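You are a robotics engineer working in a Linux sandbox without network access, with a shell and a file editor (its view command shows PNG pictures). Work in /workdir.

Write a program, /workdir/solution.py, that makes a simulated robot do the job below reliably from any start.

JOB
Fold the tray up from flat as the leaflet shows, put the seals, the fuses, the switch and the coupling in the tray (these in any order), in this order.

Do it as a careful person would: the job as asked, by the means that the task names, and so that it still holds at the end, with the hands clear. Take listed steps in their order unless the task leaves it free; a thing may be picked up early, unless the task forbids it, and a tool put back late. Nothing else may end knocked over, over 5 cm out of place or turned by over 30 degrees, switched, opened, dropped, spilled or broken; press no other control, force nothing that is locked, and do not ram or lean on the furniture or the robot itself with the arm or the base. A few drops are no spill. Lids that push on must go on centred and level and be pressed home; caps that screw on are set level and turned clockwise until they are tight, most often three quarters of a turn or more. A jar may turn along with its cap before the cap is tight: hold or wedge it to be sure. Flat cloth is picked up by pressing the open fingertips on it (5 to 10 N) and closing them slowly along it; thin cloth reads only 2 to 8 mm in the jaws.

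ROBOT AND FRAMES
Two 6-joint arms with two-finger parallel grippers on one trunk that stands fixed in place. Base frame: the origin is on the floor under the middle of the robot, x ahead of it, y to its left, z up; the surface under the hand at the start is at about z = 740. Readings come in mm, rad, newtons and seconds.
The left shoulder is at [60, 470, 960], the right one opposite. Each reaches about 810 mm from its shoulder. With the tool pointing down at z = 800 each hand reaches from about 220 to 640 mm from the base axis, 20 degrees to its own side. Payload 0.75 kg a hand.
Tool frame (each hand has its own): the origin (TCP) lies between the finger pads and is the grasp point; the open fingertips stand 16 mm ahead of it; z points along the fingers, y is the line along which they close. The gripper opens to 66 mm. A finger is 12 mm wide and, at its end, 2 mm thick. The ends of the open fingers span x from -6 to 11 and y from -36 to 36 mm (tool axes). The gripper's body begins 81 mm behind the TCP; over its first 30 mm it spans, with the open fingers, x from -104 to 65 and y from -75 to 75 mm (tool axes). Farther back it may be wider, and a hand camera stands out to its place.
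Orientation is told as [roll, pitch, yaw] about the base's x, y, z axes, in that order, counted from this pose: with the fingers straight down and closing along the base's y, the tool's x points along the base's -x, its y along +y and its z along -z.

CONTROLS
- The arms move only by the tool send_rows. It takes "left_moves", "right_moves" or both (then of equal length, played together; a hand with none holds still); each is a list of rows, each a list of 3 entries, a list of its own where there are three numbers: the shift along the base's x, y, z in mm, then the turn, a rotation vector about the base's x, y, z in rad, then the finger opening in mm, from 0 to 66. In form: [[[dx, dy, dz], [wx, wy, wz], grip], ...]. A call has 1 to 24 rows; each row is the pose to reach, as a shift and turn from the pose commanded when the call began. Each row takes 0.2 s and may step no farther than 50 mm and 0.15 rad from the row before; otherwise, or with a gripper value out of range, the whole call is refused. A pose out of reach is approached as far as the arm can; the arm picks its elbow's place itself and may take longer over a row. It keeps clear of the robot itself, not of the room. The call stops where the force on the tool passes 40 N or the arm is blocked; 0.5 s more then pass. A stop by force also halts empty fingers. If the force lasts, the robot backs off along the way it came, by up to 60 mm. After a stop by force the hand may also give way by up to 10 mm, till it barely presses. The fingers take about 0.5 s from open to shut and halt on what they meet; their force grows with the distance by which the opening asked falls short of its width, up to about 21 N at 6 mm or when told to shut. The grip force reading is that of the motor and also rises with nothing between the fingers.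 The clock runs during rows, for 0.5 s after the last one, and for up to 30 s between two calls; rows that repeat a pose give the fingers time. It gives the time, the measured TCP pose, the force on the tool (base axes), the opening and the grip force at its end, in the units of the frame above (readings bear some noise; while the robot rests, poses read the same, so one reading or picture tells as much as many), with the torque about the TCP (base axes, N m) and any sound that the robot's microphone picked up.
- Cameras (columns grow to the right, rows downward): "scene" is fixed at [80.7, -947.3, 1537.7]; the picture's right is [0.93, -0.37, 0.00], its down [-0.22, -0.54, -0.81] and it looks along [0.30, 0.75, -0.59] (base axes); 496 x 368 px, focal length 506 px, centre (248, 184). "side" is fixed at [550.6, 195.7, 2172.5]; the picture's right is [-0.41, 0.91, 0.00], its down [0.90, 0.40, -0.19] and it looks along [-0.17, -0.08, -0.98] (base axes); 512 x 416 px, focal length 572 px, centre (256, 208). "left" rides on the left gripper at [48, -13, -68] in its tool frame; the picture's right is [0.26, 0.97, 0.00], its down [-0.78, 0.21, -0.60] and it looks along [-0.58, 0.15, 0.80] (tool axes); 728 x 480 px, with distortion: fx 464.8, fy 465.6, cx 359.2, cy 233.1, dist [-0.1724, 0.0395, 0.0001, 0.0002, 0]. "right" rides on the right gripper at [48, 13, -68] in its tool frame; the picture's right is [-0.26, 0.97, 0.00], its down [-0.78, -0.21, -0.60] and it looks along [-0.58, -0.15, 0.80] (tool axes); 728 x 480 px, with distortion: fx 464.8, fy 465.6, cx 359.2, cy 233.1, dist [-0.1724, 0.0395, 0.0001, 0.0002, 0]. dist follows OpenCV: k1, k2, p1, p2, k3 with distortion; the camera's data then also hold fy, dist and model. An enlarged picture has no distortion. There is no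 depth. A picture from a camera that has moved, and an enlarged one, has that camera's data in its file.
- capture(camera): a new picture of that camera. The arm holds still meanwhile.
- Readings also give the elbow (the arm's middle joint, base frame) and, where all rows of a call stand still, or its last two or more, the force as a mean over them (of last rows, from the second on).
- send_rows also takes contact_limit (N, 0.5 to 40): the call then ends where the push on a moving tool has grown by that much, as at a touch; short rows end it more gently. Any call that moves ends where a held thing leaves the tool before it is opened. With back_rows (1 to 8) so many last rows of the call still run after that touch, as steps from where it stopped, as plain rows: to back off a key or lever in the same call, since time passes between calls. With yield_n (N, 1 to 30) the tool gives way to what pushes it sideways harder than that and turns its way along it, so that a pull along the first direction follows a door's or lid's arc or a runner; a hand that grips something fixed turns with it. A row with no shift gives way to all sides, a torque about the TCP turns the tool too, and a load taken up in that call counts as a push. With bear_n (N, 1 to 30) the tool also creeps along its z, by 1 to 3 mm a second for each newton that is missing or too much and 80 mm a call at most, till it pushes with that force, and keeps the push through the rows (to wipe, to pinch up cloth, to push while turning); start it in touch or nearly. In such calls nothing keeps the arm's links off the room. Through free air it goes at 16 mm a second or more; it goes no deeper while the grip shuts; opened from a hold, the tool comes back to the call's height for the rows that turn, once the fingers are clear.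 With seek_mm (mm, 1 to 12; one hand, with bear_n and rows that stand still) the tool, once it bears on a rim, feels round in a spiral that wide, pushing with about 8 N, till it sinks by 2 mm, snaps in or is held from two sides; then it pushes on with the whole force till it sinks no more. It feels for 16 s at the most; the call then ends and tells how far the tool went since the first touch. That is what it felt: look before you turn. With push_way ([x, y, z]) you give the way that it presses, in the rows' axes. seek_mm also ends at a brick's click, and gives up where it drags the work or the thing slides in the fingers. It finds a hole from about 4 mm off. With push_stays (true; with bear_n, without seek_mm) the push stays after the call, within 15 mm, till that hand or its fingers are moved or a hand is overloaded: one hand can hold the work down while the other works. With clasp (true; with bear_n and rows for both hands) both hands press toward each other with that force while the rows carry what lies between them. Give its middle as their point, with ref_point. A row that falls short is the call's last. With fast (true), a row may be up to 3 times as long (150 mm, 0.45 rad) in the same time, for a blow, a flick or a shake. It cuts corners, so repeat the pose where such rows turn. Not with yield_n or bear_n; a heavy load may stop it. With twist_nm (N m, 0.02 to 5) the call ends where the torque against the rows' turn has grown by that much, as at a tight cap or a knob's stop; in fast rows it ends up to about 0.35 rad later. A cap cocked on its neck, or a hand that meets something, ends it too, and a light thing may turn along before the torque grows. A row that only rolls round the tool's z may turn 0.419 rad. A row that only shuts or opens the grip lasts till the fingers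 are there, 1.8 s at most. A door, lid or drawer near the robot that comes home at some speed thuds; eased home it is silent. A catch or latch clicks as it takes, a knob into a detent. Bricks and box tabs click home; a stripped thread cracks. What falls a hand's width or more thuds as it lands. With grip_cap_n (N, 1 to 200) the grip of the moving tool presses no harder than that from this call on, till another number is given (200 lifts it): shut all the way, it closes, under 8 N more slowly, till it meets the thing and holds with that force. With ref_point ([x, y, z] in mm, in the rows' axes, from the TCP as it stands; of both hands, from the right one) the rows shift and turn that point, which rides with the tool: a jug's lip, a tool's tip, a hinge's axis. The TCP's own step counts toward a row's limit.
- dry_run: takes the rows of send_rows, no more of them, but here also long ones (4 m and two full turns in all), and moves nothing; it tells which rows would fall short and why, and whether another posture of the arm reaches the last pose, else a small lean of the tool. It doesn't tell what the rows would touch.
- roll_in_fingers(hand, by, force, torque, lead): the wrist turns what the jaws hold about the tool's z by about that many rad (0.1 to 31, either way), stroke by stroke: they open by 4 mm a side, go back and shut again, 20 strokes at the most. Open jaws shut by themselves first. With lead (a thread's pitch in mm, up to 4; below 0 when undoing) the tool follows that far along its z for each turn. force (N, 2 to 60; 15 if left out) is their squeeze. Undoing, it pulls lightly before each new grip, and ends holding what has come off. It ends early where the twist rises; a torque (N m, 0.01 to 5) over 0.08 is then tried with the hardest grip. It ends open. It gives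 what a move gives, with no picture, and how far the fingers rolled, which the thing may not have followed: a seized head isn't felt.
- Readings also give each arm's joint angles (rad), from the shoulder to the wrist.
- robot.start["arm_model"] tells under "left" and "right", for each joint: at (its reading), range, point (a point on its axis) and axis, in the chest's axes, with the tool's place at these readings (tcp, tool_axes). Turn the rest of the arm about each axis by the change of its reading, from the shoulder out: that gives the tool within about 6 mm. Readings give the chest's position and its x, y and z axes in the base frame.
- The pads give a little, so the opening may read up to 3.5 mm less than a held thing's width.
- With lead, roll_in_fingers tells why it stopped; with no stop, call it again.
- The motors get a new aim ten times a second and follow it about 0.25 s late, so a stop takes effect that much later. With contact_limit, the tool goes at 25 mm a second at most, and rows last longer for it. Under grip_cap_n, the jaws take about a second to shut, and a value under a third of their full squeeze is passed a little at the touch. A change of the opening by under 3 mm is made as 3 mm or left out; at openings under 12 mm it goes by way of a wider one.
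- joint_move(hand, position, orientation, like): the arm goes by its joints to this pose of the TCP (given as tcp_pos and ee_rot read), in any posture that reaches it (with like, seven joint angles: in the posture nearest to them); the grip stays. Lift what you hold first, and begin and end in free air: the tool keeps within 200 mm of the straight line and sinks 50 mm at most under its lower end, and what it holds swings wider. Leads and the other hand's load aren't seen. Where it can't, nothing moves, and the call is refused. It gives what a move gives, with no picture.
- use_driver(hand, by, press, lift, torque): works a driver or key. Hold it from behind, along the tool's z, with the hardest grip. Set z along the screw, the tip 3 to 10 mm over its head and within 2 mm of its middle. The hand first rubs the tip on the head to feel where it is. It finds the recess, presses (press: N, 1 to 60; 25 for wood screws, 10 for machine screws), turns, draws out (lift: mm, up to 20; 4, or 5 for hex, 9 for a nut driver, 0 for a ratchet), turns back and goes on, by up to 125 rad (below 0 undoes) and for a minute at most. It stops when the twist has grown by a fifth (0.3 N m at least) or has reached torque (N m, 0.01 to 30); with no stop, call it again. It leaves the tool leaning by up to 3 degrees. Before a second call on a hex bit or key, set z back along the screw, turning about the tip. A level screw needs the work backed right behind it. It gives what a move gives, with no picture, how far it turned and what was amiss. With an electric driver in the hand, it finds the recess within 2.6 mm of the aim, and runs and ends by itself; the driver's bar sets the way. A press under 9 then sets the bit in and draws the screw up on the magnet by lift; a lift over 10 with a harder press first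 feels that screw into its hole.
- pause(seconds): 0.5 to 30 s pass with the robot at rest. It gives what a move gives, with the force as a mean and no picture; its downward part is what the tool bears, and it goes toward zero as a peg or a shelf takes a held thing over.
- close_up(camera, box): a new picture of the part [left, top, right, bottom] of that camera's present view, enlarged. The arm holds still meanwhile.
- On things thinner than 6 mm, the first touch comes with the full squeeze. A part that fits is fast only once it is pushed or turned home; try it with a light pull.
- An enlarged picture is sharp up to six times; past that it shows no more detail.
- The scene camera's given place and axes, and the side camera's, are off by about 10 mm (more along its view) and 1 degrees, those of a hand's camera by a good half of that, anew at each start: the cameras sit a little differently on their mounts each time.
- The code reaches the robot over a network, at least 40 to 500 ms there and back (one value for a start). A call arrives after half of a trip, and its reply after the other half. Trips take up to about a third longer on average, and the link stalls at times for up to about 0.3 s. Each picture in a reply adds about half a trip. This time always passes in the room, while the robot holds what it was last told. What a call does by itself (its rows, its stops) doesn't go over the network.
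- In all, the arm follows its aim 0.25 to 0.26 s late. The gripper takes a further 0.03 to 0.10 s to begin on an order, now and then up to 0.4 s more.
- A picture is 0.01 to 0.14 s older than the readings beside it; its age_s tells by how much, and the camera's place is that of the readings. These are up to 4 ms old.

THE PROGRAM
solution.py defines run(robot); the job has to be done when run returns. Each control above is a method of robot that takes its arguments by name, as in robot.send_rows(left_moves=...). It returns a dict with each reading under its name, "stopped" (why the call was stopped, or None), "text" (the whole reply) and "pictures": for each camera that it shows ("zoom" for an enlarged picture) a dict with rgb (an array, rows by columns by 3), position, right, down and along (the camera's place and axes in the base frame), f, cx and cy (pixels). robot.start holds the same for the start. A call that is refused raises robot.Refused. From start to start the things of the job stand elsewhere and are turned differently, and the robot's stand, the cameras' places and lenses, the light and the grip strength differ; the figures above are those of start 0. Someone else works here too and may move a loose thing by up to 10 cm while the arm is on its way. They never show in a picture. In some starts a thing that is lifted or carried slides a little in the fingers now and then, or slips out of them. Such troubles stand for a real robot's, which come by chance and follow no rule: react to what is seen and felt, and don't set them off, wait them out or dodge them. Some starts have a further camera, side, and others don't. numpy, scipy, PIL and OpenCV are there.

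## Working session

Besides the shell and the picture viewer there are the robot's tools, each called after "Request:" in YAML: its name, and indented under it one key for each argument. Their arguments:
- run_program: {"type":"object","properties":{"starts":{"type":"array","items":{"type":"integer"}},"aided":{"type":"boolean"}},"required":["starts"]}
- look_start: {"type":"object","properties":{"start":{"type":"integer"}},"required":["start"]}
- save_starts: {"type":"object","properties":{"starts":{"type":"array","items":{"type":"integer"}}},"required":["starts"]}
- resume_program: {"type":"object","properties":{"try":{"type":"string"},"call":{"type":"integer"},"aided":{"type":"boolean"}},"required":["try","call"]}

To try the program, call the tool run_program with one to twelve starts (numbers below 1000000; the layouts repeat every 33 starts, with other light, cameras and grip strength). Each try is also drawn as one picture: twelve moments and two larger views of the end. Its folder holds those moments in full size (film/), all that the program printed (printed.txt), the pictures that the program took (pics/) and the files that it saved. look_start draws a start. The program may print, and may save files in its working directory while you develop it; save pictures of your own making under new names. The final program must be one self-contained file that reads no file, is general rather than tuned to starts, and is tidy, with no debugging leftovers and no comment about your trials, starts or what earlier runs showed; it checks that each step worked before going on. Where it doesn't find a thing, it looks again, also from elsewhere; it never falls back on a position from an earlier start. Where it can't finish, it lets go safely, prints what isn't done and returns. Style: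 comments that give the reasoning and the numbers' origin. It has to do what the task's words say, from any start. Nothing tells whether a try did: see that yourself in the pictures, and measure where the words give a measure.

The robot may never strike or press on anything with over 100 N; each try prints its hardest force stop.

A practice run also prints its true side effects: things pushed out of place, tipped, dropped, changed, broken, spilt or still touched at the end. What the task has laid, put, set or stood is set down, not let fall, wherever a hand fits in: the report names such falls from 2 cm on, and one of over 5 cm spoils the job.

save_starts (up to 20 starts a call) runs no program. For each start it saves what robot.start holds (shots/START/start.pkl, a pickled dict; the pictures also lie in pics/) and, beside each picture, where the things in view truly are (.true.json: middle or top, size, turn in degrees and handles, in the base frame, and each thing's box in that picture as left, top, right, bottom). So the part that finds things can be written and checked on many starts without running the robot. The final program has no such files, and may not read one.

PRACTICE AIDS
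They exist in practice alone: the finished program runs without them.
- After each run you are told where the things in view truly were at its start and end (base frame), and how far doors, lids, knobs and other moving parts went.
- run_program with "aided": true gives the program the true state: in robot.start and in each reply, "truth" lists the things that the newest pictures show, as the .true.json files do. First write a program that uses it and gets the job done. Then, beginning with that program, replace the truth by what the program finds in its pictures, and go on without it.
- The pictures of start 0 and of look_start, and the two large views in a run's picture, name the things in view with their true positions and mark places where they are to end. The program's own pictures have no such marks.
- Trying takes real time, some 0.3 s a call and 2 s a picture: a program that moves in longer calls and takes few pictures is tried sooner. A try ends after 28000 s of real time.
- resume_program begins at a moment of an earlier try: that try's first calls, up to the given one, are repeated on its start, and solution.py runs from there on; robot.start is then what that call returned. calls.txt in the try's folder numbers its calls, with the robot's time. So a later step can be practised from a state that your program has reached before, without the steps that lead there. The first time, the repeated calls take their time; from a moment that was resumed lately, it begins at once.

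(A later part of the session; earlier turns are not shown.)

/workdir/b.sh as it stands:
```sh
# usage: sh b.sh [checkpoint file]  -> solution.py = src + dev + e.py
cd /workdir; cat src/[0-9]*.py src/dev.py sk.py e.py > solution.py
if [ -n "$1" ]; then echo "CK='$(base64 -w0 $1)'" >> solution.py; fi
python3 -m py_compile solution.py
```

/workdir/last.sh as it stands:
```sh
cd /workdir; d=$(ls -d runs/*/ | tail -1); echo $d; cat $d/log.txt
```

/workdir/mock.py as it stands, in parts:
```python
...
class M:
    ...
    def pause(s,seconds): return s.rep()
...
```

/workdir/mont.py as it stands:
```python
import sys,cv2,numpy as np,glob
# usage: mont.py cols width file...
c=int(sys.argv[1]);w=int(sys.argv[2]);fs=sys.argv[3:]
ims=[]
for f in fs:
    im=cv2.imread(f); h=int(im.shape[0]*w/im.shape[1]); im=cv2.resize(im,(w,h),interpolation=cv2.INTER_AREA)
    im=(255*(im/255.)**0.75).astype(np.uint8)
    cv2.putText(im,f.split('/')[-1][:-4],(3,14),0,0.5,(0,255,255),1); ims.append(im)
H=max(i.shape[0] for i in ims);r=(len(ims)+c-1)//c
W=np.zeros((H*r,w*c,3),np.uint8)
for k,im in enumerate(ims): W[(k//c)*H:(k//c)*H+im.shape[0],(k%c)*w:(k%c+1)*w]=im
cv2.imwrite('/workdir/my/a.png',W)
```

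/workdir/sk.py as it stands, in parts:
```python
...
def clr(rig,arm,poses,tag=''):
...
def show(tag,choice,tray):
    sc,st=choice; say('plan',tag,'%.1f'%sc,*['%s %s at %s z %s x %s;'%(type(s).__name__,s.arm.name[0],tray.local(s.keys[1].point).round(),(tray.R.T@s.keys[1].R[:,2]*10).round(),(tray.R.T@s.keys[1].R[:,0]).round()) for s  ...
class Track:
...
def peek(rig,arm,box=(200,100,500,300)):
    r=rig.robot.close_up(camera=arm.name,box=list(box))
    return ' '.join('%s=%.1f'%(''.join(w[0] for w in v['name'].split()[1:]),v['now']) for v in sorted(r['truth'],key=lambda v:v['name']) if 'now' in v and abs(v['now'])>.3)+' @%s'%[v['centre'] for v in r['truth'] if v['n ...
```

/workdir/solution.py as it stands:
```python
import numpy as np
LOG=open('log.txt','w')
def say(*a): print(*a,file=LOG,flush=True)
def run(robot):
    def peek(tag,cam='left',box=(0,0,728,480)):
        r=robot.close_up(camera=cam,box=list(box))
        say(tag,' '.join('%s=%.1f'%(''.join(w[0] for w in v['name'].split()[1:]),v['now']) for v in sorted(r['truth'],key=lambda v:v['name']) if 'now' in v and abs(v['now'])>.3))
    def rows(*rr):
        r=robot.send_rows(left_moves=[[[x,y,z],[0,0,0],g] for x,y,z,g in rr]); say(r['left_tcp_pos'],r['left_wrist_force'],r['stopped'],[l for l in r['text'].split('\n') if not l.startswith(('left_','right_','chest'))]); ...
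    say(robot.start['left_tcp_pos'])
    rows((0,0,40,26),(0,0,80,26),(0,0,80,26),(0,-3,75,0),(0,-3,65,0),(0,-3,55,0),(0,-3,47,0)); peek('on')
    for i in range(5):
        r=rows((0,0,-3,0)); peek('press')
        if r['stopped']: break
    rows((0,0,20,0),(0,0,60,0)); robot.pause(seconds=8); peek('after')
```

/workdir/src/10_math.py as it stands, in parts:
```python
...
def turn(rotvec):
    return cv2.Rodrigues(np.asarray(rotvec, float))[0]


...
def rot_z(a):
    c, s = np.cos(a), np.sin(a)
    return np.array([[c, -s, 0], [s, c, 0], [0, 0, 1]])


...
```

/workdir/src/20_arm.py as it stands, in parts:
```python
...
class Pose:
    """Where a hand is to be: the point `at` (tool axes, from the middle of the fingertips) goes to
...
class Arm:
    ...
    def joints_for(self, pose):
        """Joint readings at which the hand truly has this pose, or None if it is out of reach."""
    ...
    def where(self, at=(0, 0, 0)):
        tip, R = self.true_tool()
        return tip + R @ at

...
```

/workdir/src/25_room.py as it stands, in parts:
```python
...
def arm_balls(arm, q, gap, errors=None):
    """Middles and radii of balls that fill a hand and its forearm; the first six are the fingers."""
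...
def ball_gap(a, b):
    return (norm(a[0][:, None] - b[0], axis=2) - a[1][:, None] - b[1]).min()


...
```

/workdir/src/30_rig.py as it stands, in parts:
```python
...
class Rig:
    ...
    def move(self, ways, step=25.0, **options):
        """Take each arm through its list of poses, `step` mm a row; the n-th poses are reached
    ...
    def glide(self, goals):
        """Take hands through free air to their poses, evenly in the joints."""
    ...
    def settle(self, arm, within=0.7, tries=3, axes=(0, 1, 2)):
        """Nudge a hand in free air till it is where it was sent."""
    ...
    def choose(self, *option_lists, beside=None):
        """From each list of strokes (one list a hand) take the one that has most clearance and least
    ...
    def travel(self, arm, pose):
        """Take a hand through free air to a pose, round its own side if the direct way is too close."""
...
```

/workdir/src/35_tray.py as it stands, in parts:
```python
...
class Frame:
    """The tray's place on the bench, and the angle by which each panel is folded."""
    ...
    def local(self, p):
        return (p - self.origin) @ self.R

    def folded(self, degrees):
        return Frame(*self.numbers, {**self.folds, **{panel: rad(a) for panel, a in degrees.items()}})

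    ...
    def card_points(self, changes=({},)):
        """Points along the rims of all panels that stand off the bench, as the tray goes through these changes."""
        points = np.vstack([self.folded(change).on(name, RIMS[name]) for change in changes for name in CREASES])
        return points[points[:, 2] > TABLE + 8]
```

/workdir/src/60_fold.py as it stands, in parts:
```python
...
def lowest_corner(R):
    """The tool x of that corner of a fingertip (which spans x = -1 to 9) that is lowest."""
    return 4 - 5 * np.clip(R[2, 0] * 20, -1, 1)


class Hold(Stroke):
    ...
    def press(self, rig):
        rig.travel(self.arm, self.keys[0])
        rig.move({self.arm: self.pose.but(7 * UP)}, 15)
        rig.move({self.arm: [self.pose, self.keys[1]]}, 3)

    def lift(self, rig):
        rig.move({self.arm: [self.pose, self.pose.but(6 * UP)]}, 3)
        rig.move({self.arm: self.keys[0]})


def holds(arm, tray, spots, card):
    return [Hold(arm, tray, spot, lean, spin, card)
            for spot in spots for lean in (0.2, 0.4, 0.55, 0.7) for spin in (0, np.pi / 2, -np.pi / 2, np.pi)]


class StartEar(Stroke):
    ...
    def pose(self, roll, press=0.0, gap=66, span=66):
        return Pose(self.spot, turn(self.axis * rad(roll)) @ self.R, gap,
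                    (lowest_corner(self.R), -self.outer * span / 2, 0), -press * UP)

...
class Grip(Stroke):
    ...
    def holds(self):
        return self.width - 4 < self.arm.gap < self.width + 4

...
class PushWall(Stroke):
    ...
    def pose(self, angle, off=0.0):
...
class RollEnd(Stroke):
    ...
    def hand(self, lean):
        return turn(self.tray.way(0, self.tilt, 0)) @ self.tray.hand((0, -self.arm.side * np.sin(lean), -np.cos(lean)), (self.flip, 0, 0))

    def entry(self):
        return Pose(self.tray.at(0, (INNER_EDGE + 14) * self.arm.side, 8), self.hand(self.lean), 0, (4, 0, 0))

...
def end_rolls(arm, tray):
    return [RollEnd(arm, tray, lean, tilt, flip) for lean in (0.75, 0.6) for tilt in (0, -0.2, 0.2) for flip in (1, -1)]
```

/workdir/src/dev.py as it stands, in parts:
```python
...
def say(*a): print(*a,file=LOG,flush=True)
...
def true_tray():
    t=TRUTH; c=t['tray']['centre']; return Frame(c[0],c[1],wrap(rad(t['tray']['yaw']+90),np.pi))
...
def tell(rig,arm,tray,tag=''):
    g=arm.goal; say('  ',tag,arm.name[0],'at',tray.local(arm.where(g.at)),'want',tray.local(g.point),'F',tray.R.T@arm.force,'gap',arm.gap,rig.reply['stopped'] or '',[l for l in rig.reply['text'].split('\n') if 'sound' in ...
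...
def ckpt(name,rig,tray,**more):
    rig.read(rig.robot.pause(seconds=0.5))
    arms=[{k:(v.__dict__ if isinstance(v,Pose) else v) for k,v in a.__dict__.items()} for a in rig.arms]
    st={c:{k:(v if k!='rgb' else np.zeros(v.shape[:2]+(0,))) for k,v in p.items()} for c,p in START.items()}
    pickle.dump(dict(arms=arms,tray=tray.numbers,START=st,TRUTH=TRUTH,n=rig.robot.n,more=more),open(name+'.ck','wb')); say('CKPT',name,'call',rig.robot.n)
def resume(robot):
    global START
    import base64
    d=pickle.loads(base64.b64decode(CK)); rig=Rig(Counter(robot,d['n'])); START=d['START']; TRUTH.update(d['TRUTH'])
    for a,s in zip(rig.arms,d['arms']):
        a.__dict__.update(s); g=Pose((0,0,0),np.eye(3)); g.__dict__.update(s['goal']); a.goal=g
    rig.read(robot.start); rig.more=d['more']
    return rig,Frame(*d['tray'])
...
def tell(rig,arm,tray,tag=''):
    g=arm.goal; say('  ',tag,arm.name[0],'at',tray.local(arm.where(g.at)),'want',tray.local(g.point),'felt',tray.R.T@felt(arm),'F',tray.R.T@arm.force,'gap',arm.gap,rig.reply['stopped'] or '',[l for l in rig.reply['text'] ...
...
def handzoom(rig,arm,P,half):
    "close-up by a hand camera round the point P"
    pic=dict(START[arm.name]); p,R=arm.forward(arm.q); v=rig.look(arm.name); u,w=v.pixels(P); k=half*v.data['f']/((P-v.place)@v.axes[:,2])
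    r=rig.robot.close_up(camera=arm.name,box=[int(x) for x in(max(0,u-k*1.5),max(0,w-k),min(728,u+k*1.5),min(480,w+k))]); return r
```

```bash
cd /workdir && cat > e.py <<'EOF'
def run(robot):
    try: go(robot)
    except Failed as e: say('FAILED',e)
def go(robot):
    rig,tray=resume(robot); L,R=rig.arms; now=Track(rig,tray); now.off=rig.more['off']; M='MOCK' in globals()
    F={('wall',1):87,('wall',-1):87,('outer',1):15}; F.update({('ear',s,e):82 for s in SIGNS for e in SIGNS}); t0=tray
    def get(tag): t=now(tag); rig.tray=Frame(*(t0 if M else t).numbers).folded(F); return rig.tray
    tray=get('start')
    w,h=show('roll',rig.choose(end_rolls(L,tray),holds(R,tray,[(0,-y) for y in(10,40,60)],tray.card_points())),tray)
    h.press(rig); arm=L
    rig.travel(arm, w.keys[0])
    rig.move({arm: [w.entry(), w.pose(5)]}, 12)
    rig.move({arm: [w.pose(s) for s in range(10, 136, 5)]}, 12, grip_cap_n=200)
    home = Pose(w.pose(270).tip, w.hand(0))
    try: rig.move({arm: [w.pose(s) for s in range(144, 271, 7)] + [home] * 3}, 30)
    except Slipped: pass
    tell(rig,arm,tray,'shut '+peek(rig,arm,(0,0,728,480)))
    h.lift(rig)
    P=Pose(tray.at(0,-15,75),tray.hand((0,np.sin(.4),-np.cos(.4)),(0,-1,0)),66); clr(rig,R,[P,P.but(-50*UP)])
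    rig.glide({R:P}); rig.move({R:P.but(-50*UP)})
    ckpt('shut',rig,tray,off=now.off)
    def see(tag):
        handzoom(rig,R,tray.at(35,101,3),16); say(tag,L.gap,peek(rig,R,(0,0,728,480)))
    see('27N')
    for cap in (12,6,3):
        rig.move({L:[L.goal]*4},grip_cap_n=cap); see('cap%d'%cap)
    rig.move({L:[L.goal.but(gap=26)]*2}); see('open')
EOF
sh b.sh runs/041_start1/tipped.ck && python3 mock.py 1 && cat /tmp/mk/log.txt
```

```text
mock ok: calls 35 t 38
   ## start t0 [370.0, 20.0, 741.0] -91.0 0 
plan roll 7.8 RollEnd l at [ -0. 233.   8.] z [ 0. -7. -7.] x [-1. -0. -0.]; Hold r at [  0. -40.   3.] z [-0.  4. -9.] x [-1. -0. -0.];
   shut  @[] l at [12.1 99.6 38. ] want [  4.  104.6  15.5] felt [ 0.2 -0.2 -9.6] F [0. 0. 0.] gap 58  
   clr  other/table/deck/reach/q4 [   4.8   74.4  124.5 -508.5   76.3]
CKPT shut call 308
27N 58  @[]
cap12 58  @[]
cap6 58  @[]
cap3 58  @[]
open 26.0  @[]
```

Request:
resume_program:
  try: "041_start1"
  call: 293
  aided: true

```text
start 1: the program ran to its end; ended at 677 s after 34 calls; force stops 0; side effects: spares left side is still touched; spares left inner is still touched; picture: runs/047_start1/film.png
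truly, at the start (base frame, mm): tray middle [364.0, 57.0, 741.0], turned -104.0 degrees; seals middle [418.0, 363.0, 751.0], turned 13.0 degrees; tray inside top [368.0, 56.0, 743.0], turned -104.0 degrees; fuses middle [250.0, -288.0, 750.0], turned 38.0 degrees; switch middle [518.0, 319.0, 752.0], turned -18.0 degrees; coupling middle [505.0, -98.0, 755.0], turned 72.0 degrees; tray right outer wall middle [330.0, -74.0, 741.0], turned to 0.0 degrees (shut 90.0, open 0.0); tray right wall top middle [323.0, -103.0, 741.0], turned to 0.0 degrees (shut 90.0, open 0.0); tray right inner wall middle [316.0, -132.0, 741.0], turned to 0.0 degrees (shut 90.0, open 0.0); tray right back ear middle [420.0, -96.0, 741.0], turned to 0.0 degrees (shut 90.0, open 0.0); tray right front ear middle [242.0, -51.0, 741.0], turned to 0.0 degrees (shut 90.0, open 0.0); tray back wall middle [454.0, 34.0, 741.0], turned to 0.0 degrees (shut 90.0, open 0.0); tray left front ear middle [308.0, 210.0, 741.0], turned to 0.0 degrees (shut 90.0, open 0.0); tray front wall middle [273.0, 80.0, 741.0], turned to 0.0 degrees (shut 90.0, open 0.0); tray left wall top middle [404.0, 216.0, 741.0], turned to 0.0 degrees (shut 90.0, open 0.0); tray left outer wall middle [397.0, 187.0, 741.0], turned to 0.0 degrees (shut 90.0, open 0.0)
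truly, at the end (base frame, mm): tray middle [371.0, 26.0, 742.0], turned -91.0 degrees; seals middle [418.0, 363.0, 751.0], turned 14.0 degrees; tray inside top [375.0, 26.0, 743.0], turned -91.0 degrees; fuses middle [250.0, -288.0, 750.0], turned 38.0 degrees; switch middle [518.0, 319.0, 752.0], turned -18.0 degrees; coupling middle [505.0, -98.0, 755.0], turned 72.0 degrees; tray left inner wall middle [372.0, 118.0, 775.0], turned to 87.4 degrees (shut 90.0, open 0.0); tray left outer wall middle [373.0, 136.0, 768.0], turned to 87.5 degrees (shut 90.0, open 0.0); tray left wall top middle [373.0, 134.0, 796.0], turned to 66.8 degrees (shut 90.0, open 0.0); tray left back ear middle [411.0, 131.0, 769.0], turned to 89.3 degrees (shut 90.0, open 0.0); tray left front ear middle [334.0, 132.0, 769.0], turned to 89.3 degrees (shut 90.0, open 0.0); tray front wall middle [302.0, 28.0, 768.0], turned to 85.9 degrees (shut 90.0, open 0.0); tray back wall middle [439.0, 25.0, 768.0], turned to 86.0 degrees (shut 90.0, open 0.0); tray right front ear middle [329.0, -84.0, 769.0], turned to 77.8 degrees (shut 90.0, open 0.0); tray right back ear middle [408.0, -84.0, 769.0], turned to 81.4 degrees (shut 90.0, open 0.0); tray right outer wall middle [368.0, -109.0, 742.0], turned to 0.1 degrees (shut 90.0, open 0.0)
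truly, parts that move: tray right outer wall turns from 90 (shut) to 0 (open) degrees: 0 at the start, 0 to 0.1 on the way, 0.1 at the end; tray right wall top turns from 90 (shut) to 0 (open) degrees: 0 at the start, 0 to 0 on the way, 0 at the end; tray right inner wall turns from 90 (shut) to 0 (open) degrees: 0 at the start, 0 to 0 on the way, -0 at the end; tray right back ear turns from 90 (shut) to 0 (open) degrees: 0 at the start, 0 to 81.5 on the way, 81.4 at the end; tray right front ear turns from 90 (shut) to 0 (open) degrees: 0 at the start, 0 to 77.8 on the way, 77.8 at the end; tray back wall turns from 90 (shut) to 0 (open) degrees: 0 at the start, 0 to 86 on the way, 86 at the end; tray left front ear turns from 90 (shut) to 0 (open) degrees: 0 at the start, 0 to 90.3 on the way, 89.3 at the end; tray front wall turns from 90 (shut) to 0 (open) degrees: 0 at the start, 0 to 87.4 on the way, 85.9 at the end
```

```bash
cd /workdir && sh last.sh; ls $(ls -d runs/*/ | tail -1)pics
```

```text
runs/047_start1/
   ## start t631 [370.0, 20.0, 741.0] -91.0 0 lbe=81.3 lfe=81.2 low=15.7 lwt=0.5 rbe=81.5 rfe=77.8
plan roll 7.8 RollEnd l at [ -0. 233.   8.] z [ 0. -7. -7.] x [-1. -0. -0.]; Hold r at [  0. -40.   3.] z [-0.  4. -9.] x [-1. -0. -0.];
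   shut bw=86.0 fw=85.9 lbe=89.6 lfe=89.6 liw=109.7 low=89.9 lwt=70.4 rbe=81.5 rfe=77.8 @[[371.0, 19.0, 741.0]] l at [  6.9 103.9  22. ] want [  4.  104.6  15.5] felt [ 0.8 -1.  -3.6] F [ 9.7 -9.6 -2.4] gap 8.2  
   clr  other/table/deck/reach/q4 [   4.8   74.4  124.5 -508.5   76.3]
CKPT shut call 308
27N 8.2 bw=86.0 fw=85.9 lbe=89.6 lfe=89.6 liw=109.7 low=89.9 lwt=70.4 rbe=81.4 rfe=77.8 @[[370.0, 19.0, 742.0]]
cap12 8.5 bw=86.0 fw=85.9 lbe=89.6 lfe=89.6 liw=109.7 low=89.9 lwt=70.4 rbe=81.4 rfe=77.8 @[[370.0, 19.0, 743.0]]
cap6 8.8 bw=86.0 fw=85.9 lbe=89.6 lfe=89.6 liw=109.6 low=89.9 lwt=70.4 rbe=81.4 rfe=77.8 @[[371.0, 20.0, 742.0]]
cap3 9.2 bw=86.0 fw=85.9 lbe=89.6 lfe=89.6 liw=109.6 low=89.9 lwt=70.4 rbe=81.4 rfe=77.8 @[[370.0, 19.0, 742.0]]
open 26.4 bw=86.0 fw=85.9 lbe=89.3 lfe=89.3 liw=87.5 low=87.5 lwt=66.8 rbe=81.4 rfe=77.8 @[[371.0, 26.0, 742.0]]
346_zoom.json
346_zoom.png
355_zoom.json
355_zoom.png
362_right.json
362_right.png
363_zoom.json
363_zoom.png
364_zoom.json
364_zoom.png
366_right.json
366_right.png
367_zoom.json
367_zoom.png
368_zoom.json
368_zoom.png
370_right.json
370_right.png
371_zoom.json
371_zoom.png
372_zoom.json
372_zoom.png
374_right.json
374_right.png
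375_zoom.json
375_zoom.png
376_zoom.json
376_zoom.png
378_right.json
378_right.png
379_zoom.json
379_zoom.png
380_zoom.json
380_zoom.png
```

```bash
cd /workdir && python3 mont.py 2 700 runs/047_start1/pics/362_right.png runs/047_start1/pics/363_zoom.png runs/047_start1/pics/375_zoom.png runs/047_start1/pics/379_zoom.png
```

```text
(no output)
```

View /workdir/my/a.png

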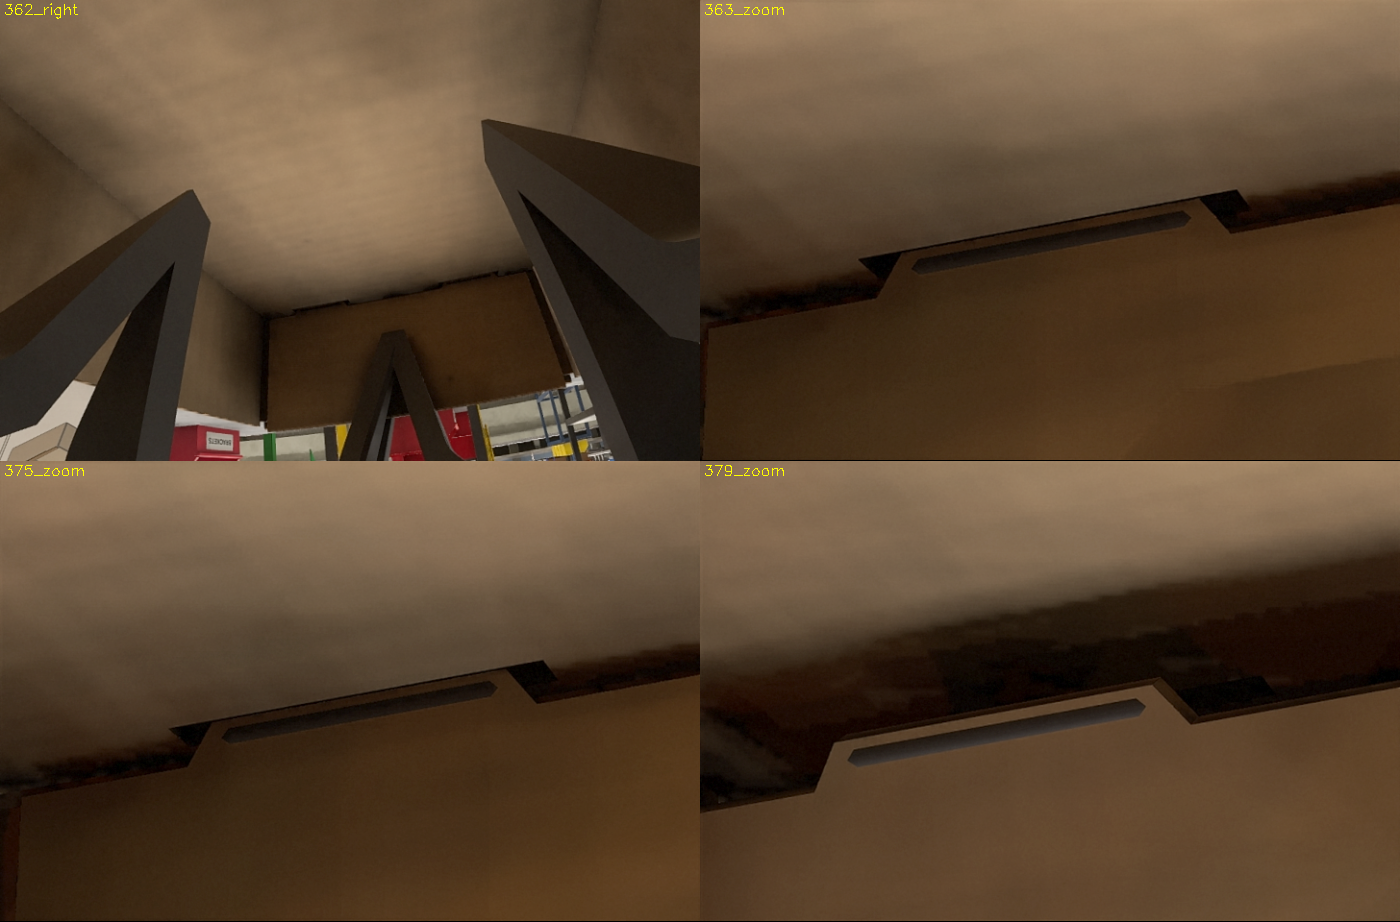

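```bash
cd /workdir && cat > e.py <<'EOF'
def run(robot):
    try: go(robot)
    except Failed as e: say('FAILED',e)
def go(robot):
    rig,tray=resume(robot); L,R=rig.arms; M='MOCK' in globals()
    tray=Frame(*true_tray().numbers+rig.more['off'])
    ob=arm_balls(L,L.q,9); best=[]
    for x in(-50,-40,40,50):
      for lean in(.5,.7,.9,1.1):
        for az in np.arange(-1.2,1.21,.3):
          for spin in(0,np.pi/2,-np.pi/2,np.pi):
            Rr=tray.hand(rot_z(az)@vec(0,np.sin(lean),-np.cos(lean)),(0,0,-1))@rot_z(spin)
            p=Pose(tray.at(x,102,58.5),Rr,0,(lowest_corner(Rr),0,0)); q=R.joints_for(p)
            if q is None: continue
            b=arm_balls(R,q,0); best.append((min(ball_gap(b,ob),rig.room.gap(b),100*(q[4]-.2),20)-5*lean,x,lean,az,spin,p,q))
    best.sort(key=lambda r:-r[0])
    for b in best[:8]: say(np.round(b[:5],2).tolist(),b[6],ball_gap(arm_balls(R,b[6],0),ob))
EOF
sh b.sh runs/047_start1/shut.ck && python3 mock.py 1 && cat /tmp/mk/log.txt
```

```text
mock ok: calls 1 t 0
[15.5, -50.0, 0.9, -1.2, 0.0] [ 1.3  1.   1.1 -1.   0.9  1.7] 23.52247336182746
[15.5, -50.0, 0.9, -0.9, 0.0] [ 1.3  0.9  1.3 -1.2  0.6  1.6] 22.453167144155508
[14.5, -50.0, 1.1, -0.9, 0.0] [ 1.3  0.9  1.4 -1.8  0.7  2.2] 32.40540736733607
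[14.5, -40.0, 1.1, -0.9, 0.0] [ 1.3  0.9  1.4 -1.8  0.6  2.2] 27.38788951377626
[14.5, -40.0, 1.1, -0.9, 1.57] [ 1.3  0.9  1.4 -1.8  0.7 -2.5] 22.992186914248897
[12.58, -40.0, 0.9, -1.2, 0.0] [ 1.3  1.   1.  -1.   0.9  1.6] 17.081411363983243
[12.4, -50.0, 1.1, 0.0, 1.57] [ 1.   0.9  1.5  2.   0.6 -0.7] 17.904217270996114
[11.92, -50.0, 0.9, -0.9, -1.57] [ 1.3  0.9  1.3 -1.2  0.6  0.1] 18.10740456926562
```

```bash
cd /workdir && cat > e.py <<'EOF'
def run(robot):
    try: go(robot)
    except Failed as e: say('FAILED',e)
def go(robot):
    rig,tray=resume(robot); L,R=rig.arms; M='MOCK' in globals()
    tray=Frame(*true_tray().numbers+rig.more['off'])
    lean,az=.9,-.9
    Rr=tray.hand(rot_z(az)@vec(0,np.sin(lean),-np.cos(lean)),(0,0,-1))
    p=Pose(tray.at(-48,102,58.5),Rr,0,(lowest_corner(Rr),0,0))
    rig.move({L:[L.goal]*4},grip_cap_n=5)
    rig.move({R:R.goal.but((0,-40,70))}); rig.glide({R:p.but((0,-70,40))}); rig.move({R:p.but(10*UP)},15); rig.settle(R,.7)
    tell(rig,R,tray,'above '+peek(rig,R,(0,0,728,480)))
    ckpt('above',rig,tray,off=rig.more['off'])
    for f in (0,3,6,9,12,15,18):
        rig.move({R:[p.but(push=-f*UP)]*2},2); tell(rig,R,tray,'press %d '%f+peek(rig,R,(0,0,728,480)))
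    rig.move({R:[p,p.but(15*UP)]},4); tell(rig,R,tray,'off '+peek(rig,R,(0,0,728,480)))
    rig.move({L:[L.goal.but(gap=26)]*2}); rig.robot.pause(seconds=10);say(peek(rig,R,(0,0,728,480)))
EOF
sh b.sh runs/047_start1/shut.ck && python3 mock.py 1 && cat /tmp/mk/log.txt | tail -3
```

```text
mock ok: calls 29 t 26
   press 18  @[] r at [-53.2  84.9  14.5] want [-48.  102.   58.5] felt [ 0.6  1.  -2.2] F [0. 0. 0.] gap 58  
   off  @[] r at [-44.3 106.2 105.4] want [-48.  102.   73.5] felt [ 0.7  1.3 -2. ] F [0. 0. 0.] gap 58  
 @[]
```

Request:
resume_program:
  try: "047_start1"
  call: 308
  aided: true

```text
start 1: the program ran to its end; ended at 707 s after 28 calls; force stops 0; side effects: none; picture: runs/048_start1/film.png
truly, at the start (base frame, mm): tray middle [364.0, 57.0, 741.0], turned -104.0 degrees; seals middle [418.0, 363.0, 751.0], turned 13.0 degrees; tray inside top [368.0, 56.0, 743.0], turned -104.0 degrees; fuses middle [250.0, -288.0, 750.0], turned 38.0 degrees; switch middle [518.0, 319.0, 752.0], turned -18.0 degrees; coupling middle [505.0, -98.0, 755.0], turned 72.0 degrees; tray right outer wall middle [330.0, -74.0, 741.0], turned to 0.0 degrees (shut 90.0, open 0.0); tray right wall top middle [323.0, -103.0, 741.0], turned to 0.0 degrees (shut 90.0, open 0.0); tray right inner wall middle [316.0, -132.0, 741.0], turned to 0.0 degrees (shut 90.0, open 0.0); tray right back ear middle [420.0, -96.0, 741.0], turned to 0.0 degrees (shut 90.0, open 0.0); tray right front ear middle [242.0, -51.0, 741.0], turned to 0.0 degrees (shut 90.0, open 0.0); tray back wall middle [454.0, 34.0, 741.0], turned to 0.0 degrees (shut 90.0, open 0.0); tray left front ear middle [308.0, 210.0, 741.0], turned to 0.0 degrees (shut 90.0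, open 0.0); tray front wall middle [273.0, 80.0, 741.0], turned to 0.0 degrees (shut 90.0, open 0.0); tray left wall top middle [404.0, 216.0, 741.0], turned to 0.0 degrees (shut 90.0, open 0.0); tray left outer wall middle [397.0, 187.0, 741.0], turned to 0.0 degrees (shut 90.0, open 0.0)
truly, at the end (base frame, mm): tray middle [370.0, 21.0, 741.0], turned -92.0 degrees; seals middle [418.0, 363.0, 751.0], turned 14.0 degrees; tray inside top [374.0, 21.0, 743.0], turned -92.0 degrees; fuses middle [250.0, -288.0, 750.0], turned 38.0 degrees; switch middle [518.0, 319.0, 752.0], turned -18.0 degrees; coupling middle [505.0, -98.0, 755.0], turned 72.0 degrees; tray left inner wall middle [373.0, 122.0, 771.0], turned to 108.6 degrees (shut 90.0, open 0.0); tray left wall top middle [374.0, 126.0, 796.0], turned to 69.7 degrees (shut 90.0, open 0.0); tray left outer wall middle [374.0, 129.0, 768.0], turned to 89.8 degrees (shut 90.0, open 0.0); tray left back ear middle [412.0, 125.0, 769.0], turned to 89.6 degrees (shut 90.0, open 0.0); tray left front ear middle [334.0, 127.0, 770.0], turned to 89.6 degrees (shut 90.0, open 0.0); tray front wall middle [301.0, 23.0, 768.0], turned to 83.9 degrees (shut 90.0, open 0.0); tray back wall middle [438.0, 19.0, 768.0], turned to 86.0 degrees (shut 90.0, open 0.0); tray right front ear middle [326.0, -89.0, 770.0], turned to 77.8 degrees (shut 90.0, open 0.0); tray right back ear middle [406.0, -90.0, 769.0], turned to 81.4 degrees (shut 90.0, open 0.0); tray right outer wall middle [366.0, -114.0, 742.0], turned to 0.0 degrees (shut 90.0, open 0.0)
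truly, parts that move: tray right outer wall turns from 90 (shut) to 0 (open) degrees: 0 at the start, 0 to 0.1 on the way, 0 at the end; tray right wall top turns from 90 (shut) to 0 (open) degrees: 0 at the start, 0 to 0 on the way, 0 at the end; tray right inner wall turns from 90 (shut) to 0 (open) degrees: 0 at the start, 0 to 0 on the way, -0 at the end; tray right back ear turns from 90 (shut) to 0 (open) degrees: 0 at the start, 0 to 81.5 on the way, 81.4 at the end; tray right front ear turns from 90 (shut) to 0 (open) degrees: 0 at the start, 0 to 77.8 on the way, 77.8 at the end; tray back wall turns from 90 (shut) to 0 (open) degrees: 0 at the start, 0 to 86 on the way, 86 at the end; tray left front ear turns from 90 (shut) to 0 (open) degrees: 0 at the start, 0 to 90.3 on the way, 89.6 at the end; tray front wall turns from 90 (shut) to 0 (open) degrees: 0 at the start, 0 to 87.4 on the way, 83.9 at the end
```

```bash
cd /workdir && sh last.sh
```

```text
runs/048_start1/
   above bw=86.0 fw=85.9 lbe=89.6 lfe=89.6 liw=109.6 low=89.9 lwt=70.4 rbe=81.4 rfe=77.8 @[[371.0, 19.0, 743.0]] r at [-47.6 100.4  68.7] want [-48.  102.   68.5] felt [ 1.6  0.9 -1.9] F [ 4.6 15.9 -7.2] gap 0.0  
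CKPT above call 317
   press 0 bw=86.0 fw=85.9 lbe=89.6 lfe=89.6 liw=108.7 low=89.9 lwt=71.4 rbe=81.4 rfe=77.8 @[[368.0, 20.0, 744.0]] r at [-45.2 101.3  56.5] want [-48.  102.   58.5] felt [1.1 3.4 3. ] F [ -3.7 -15.1   6.6] gap 0.0  
   press 3 bw=86.0 fw=85.9 lbe=89.6 lfe=89.6 liw=107.7 low=89.9 lwt=72.4 rbe=81.4 rfe=77.8 @[[369.0, 20.0, 744.0]] r at [-45.8  98.   50.3] want [-48.  102.   58.5] felt [-3.  -4.1  1.4] F [-1.3 -6.4  7.1] gap 0.0  
   press 6 bw=86.0 fw=85.9 lbe=89.6 lfe=89.6 liw=106.7 low=89.8 lwt=73.5 rbe=81.4 rfe=77.8 @[[370.0, 20.0, 744.0]] r at [-46.7  95.6  42.1] want [-48.  102.   58.5] felt [-2.1 -2.5  0.2] F [ 1.7 -0.2  6.5] gap 0.0  
   press 9 bw=86.0 fw=84.8 lbe=89.6 lfe=89.6 liw=106.7 low=89.8 lwt=73.5 rbe=81.4 rfe=77.8 @[[370.0, 20.0, 744.0]] r at [-47.1  95.6  42. ] want [-48.  102.   58.5] felt [-2.5 -3.7 -5. ] F [0.3 2.8 8.1] gap 0.0  
   press 12 bw=86.0 fw=83.8 lbe=89.6 lfe=89.6 liw=106.6 low=89.8 lwt=73.5 rbe=81.4 rfe=77.8 @[[370.0, 20.0, 744.0]] r at [-48.2  95.5  41.5] want [-48.  102.   58.5] felt [-1.7 -2.7 -5.2] F [-1.  -3.5 13.4] gap 0.0  
   press 15 bw=86.0 fw=83.8 lbe=89.6 lfe=89.6 liw=106.6 low=89.8 lwt=73.6 rbe=81.4 rfe=77.8 @[[370.0, 20.0, 745.0]] r at [-48.1  95.4  41.6] want [-48.  102.   58.5] felt [-0.6 -0.5 -7.2] F [ 0.8 -1.8 17.1] gap 0.0  
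   press 18 bw=86.0 fw=83.7 lbe=89.6 lfe=89.6 liw=106.6 low=89.8 lwt=73.6 rbe=81.4 rfe=77.8 @[[370.0, 20.0, 745.0]] r at [-48.2  95.2  41.5] want [-48.  102.   58.5] felt [ -2.3  -4.2 -13. ] F [ 1.7  2.6 18.3] gap 0.0  
   off bw=86.0 fw=83.9 lbe=89.6 lfe=89.6 liw=106.6 low=89.8 lwt=73.6 rbe=81.4 rfe=77.8 @[[370.0, 20.0, 744.0]] r at [-46.2  98.8  69.6] want [-48.  102.   73.5] felt [-1.8 -3.   3.2] F [ 2.6  8.2 -8.5] gap 0.0  
bw=86.0 fw=83.9 lbe=89.6 lfe=89.6 liw=108.6 low=89.8 lwt=69.7 rbe=81.4 rfe=77.8 @[[370.0, 21.0, 741.0]]
```

```bash
cd /workdir && cat > e.py <<'EOF'
def run(robot):
    try: go(robot)
    except Failed as e: say('FAILED',e)
def go(robot):
    rig,tray=resume(robot); L,R=rig.arms; M='MOCK' in globals()
    tray=Frame(*true_tray().numbers+rig.more['off'])
    rig.move({L:[L.goal]*4},grip_cap_n=12)
    rig.move({R:R.goal.but((0,-130,40))})
    z0=tray.local(L.where())[2]; s=54.7-z0; say('z0',z0); R0=L.goal.R; o=np.sign(R0[:,1]@tray.way(0,1,0)); base=L.goal.tip; base[2]=TABLE+54.7
    base=base+tray.way(0,4.7,0)
    def pose(a,f):
        d=(s+9.4*np.sin(a))/np.cos(a); g=9.4*np.cos(a)+d*np.sin(a)
        return Pose(base,turn(tray.way(a,0,0))@R0,0,(0,o*g/2,-s),-f*UP)
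    rig.move({L:pose(0,6)},2); tell(rig,L,tray,'pre '+peek(rig,R,(0,0,728,480)))
    for a in (4,8,12,16,20,24):
        rig.move({L:pose(rad(a),6)},4); tell(rig,L,tray,'a %d '%a+peek(rig,R,(0,0,728,480)))
    rig.move({L:[L.goal.but(gap=40,push=(0,0,0))]*2}); rig.robot.pause(seconds=10);say(peek(rig,R,(0,0,728,480)))
EOF
sh b.sh runs/047_start1/shut.ck && python3 mock.py 1 && cat /tmp/mk/log.txt | tail -3
```

```text
mock ok: calls 20 t 18
   a 20  @[] l at [  3.4 108.2  51.9] want [  4.  110.3  54.7] felt [-0.3  0.9 -3.2] F [0. 0. 0.] gap 58  
   a 24  @[] l at [  3.3 108.   51.9] want [  4.  110.3  54.7] felt [-0.2  0.9 -2.6] F [0. 0. 0.] gap 58  
 @[]
```

Request:
resume_program:
  try: "047_start1"
  call: 308
  aided: true

```text
start 1: the program ran to its end; ended at 695 s after 19 calls; force stops 0; side effects: none; picture: runs/049_start1/film.png
truly, at the start (base frame, mm): tray middle [364.0, 57.0, 741.0], turned -104.0 degrees; seals middle [418.0, 363.0, 751.0], turned 13.0 degrees; tray inside top [368.0, 56.0, 743.0], turned -104.0 degrees; fuses middle [250.0, -288.0, 750.0], turned 38.0 degrees; switch middle [518.0, 319.0, 752.0], turned -18.0 degrees; coupling middle [505.0, -98.0, 755.0], turned 72.0 degrees; tray right outer wall middle [330.0, -74.0, 741.0], turned to 0.0 degrees (shut 90.0, open 0.0); tray right wall top middle [323.0, -103.0, 741.0], turned to 0.0 degrees (shut 90.0, open 0.0); tray right inner wall middle [316.0, -132.0, 741.0], turned to 0.0 degrees (shut 90.0, open 0.0); tray right back ear middle [420.0, -96.0, 741.0], turned to 0.0 degrees (shut 90.0, open 0.0); tray right front ear middle [242.0, -51.0, 741.0], turned to 0.0 degrees (shut 90.0, open 0.0); tray back wall middle [454.0, 34.0, 741.0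], turned to 0.0 degrees (shut 90.0, open 0.0); tray left front ear middle [308.0, 210.0, 741.0], turned to 0.0 degrees (shut 90.0, open 0.0); tray front wall middle [273.0, 80.0, 741.0], turned to 0.0 degrees (shut 90.0, open 0.0); tray left wall top middle [404.0, 216.0, 741.0], turned to 0.0 degrees (shut 90.0, open 0.0); tray left outer wall middle [397.0, 187.0, 741.0], turned to 0.0 degrees (shut 90.0, open 0.0)
truly, at the end (base frame, mm): tray middle [368.0, 20.0, 741.0], turned -91.0 degrees; seals middle [418.0, 363.0, 751.0], turned 14.0 degrees; tray inside top [372.0, 20.0, 743.0], turned -91.0 degrees; fuses middle [250.0, -288.0, 750.0], turned 38.0 degrees; switch middle [518.0, 319.0, 752.0], turned -18.0 degrees; coupling middle [505.0, -98.0, 755.0], turned 72.0 degrees; tray left inner wall middle [369.0, 122.0, 770.0], turned to 100.1 degrees (shut 90.0, open 0.0); tray left wall top middle [369.0, 125.0, 795.0], turned to 79.0 degrees (shut 90.0, open 0.0); tray left outer wall middle [370.0, 129.0, 768.0], turned to 89.6 degrees (shut 90.0, open 0.0); tray left back ear middle [408.0, 125.0, 768.0], turned to 89.6 degrees (shut 90.0, open 0.0); tray left front ear middle [331.0, 126.0, 768.0], turned to 89.6 degrees (shut 90.0, open 0.0); tray right back ear middle [406.0, -98.0, 768.0], turned to 64.3 degrees (shut 90.0, open 0.0); tray right front ear middle [325.0, -96.0, 768.0], turned to 64.9 degrees (shut 90.0, open 0.0); tray right wall top middle [365.0, -145.0, 742.0], turned to 0.0 degrees (shut 90.0, open 0.0); tray right outer wall middle [365.0, -115.0, 742.0], turned to 0.1 degrees (shut 90.0, open 0.0); tray right inner wall middle [364.0, -174.0, 742.0], turned to -0.0 degrees (shut 90.0, open 0.0)
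truly, parts that move: tray right outer wall turns from 90 (shut) to 0 (open) degrees: 0 at the start, 0 to 0.2 on the way, 0.1 at the end; tray right wall top turns from 90 (shut) to 0 (open) degrees: 0 at the start, 0 to 0 on the way, 0 at the end; tray right inner wall turns from 90 (shut) to 0 (open) degrees: 0 at the start, 0 to 0 on the way, -0 at the end; tray right back ear turns from 90 (shut) to 0 (open) degrees: 0 at the start, 0 to 64.3 on the way, 64.3 at the end; tray right front ear turns from 90 (shut) to 0 (open) degrees: 0 at the start, 0 to 77.8 on the way, 64.9 at the end; tray back wall turns from 90 (shut) to 0 (open) degrees: 0 at the start, 0 to 86 on the way, 86 at the end; tray left front ear turns from 90 (shut) to 0 (open) degrees: 0 at the start, 0 to 90 on the way, 89.6 at the end; tray front wall turns from 90 (shut) to 0 (open) degrees: 0 at the start, 0 to 85.9 on the way, 85.9 at the end
```

```bash
cd /workdir && sh last.sh
```

```text
runs/049_start1/
z0 23.14946523606227
   pre lbe=89.6 lfe=89.6 liw=108.7 low=89.9 lwt=71.4 rbe=64.3 rfe=64.8 @[[367.0, 23.0, 742.0]] l at [  3.  112.9  54.3] want [  4.  110.3  54.7] felt [-2.7  2.7  3.8] F [ 6.4 -7.1 -4.4] gap 8.7  
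   a 4 lbe=90.0 lfe=90.0 liw=104.6 low=90.5 lwt=75.6 rbe=64.3 rfe=64.9 @[[367.0, 22.0, 741.0]] l at [  2.4 111.3  53.7] want [  4.  110.3  54.7] felt [-0.8  0.6  0.1] F [-10.   13.3   9.2] gap 9.0  
   !! call 315 heard: click, click
   a 8 lbe=90.0 lfe=90.0 liw=101.0 low=90.5 lwt=79.4 rbe=64.3 rfe=64.9 @[[367.0, 22.0, 741.0]] l at [  2.1 110.6  53.5] want [  4.  110.3  54.7] felt [ 0.7 -0.2  3.4] F [-10.4  13.    9. ] gap 10.0  ['heard: click, click']
   a 12 lbe=90.0 lfe=90.0 liw=101.0 low=90.5 lwt=79.4 rbe=64.3 rfe=64.9 @[[367.0, 22.0, 741.0]] l at [  2.8 110.4  53.4] want [  4.  110.3  54.7] felt [ 0.1 -0.2  8.6] F [-10.1  11.    6.7] gap 12.2  
   a 16 lbe=90.0 lfe=90.0 liw=101.0 low=90.5 lwt=79.4 rbe=64.3 rfe=64.9 @[[367.0, 21.0, 741.0]] l at [  3.  109.9  53.5] want [  4.  110.3  54.7] felt [-0.7  0.3  9.4] F [-9.2 11.6  6.6] gap 14.5  
   a 20 lbe=90.0 lfe=90.0 liw=100.9 low=90.5 lwt=79.5 rbe=64.3 rfe=64.9 @[[368.0, 21.0, 741.0]] l at [  3.2 109.8  53.4] want [  4.  110.3  54.7] felt [ 0.3 -0.9  5.1] F [-10.3  13.2   8.2] gap 17.4  
   a 24 lbe=90.0 lfe=90.0 liw=100.9 low=90.5 lwt=79.5 rbe=64.3 rfe=64.9 @[[368.0, 21.0, 741.0]] l at [  3.5 109.6  53.4] want [  4.  110.3  54.7] felt [-2.8  1.6  8.4] F [-10.5  13.1   9.1] gap 19.9  
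lbe=89.6 lfe=89.6 liw=100.1 low=89.6 lwt=79.0 rbe=64.3 rfe=64.9 @[[368.0, 20.0, 741.0]]
```

```bash
cd /workdir && ls shots/1/pics && python3 mont.py 4 430 $(for s in 0 3 9 15 20 26 28 1005; do ls shots/$s/pics/*scene.png; done) $(for s in 0 15 26 28; do ls shots/$s/pics/*left.png; done)
```

```text
000_left.json
000_left.png
000_left.true.json
000_right.json
000_right.png
000_right.true.json
000_scene.json
000_scene.png
000_scene.true.json
000_side.json
000_side.png
000_side.true.json
```

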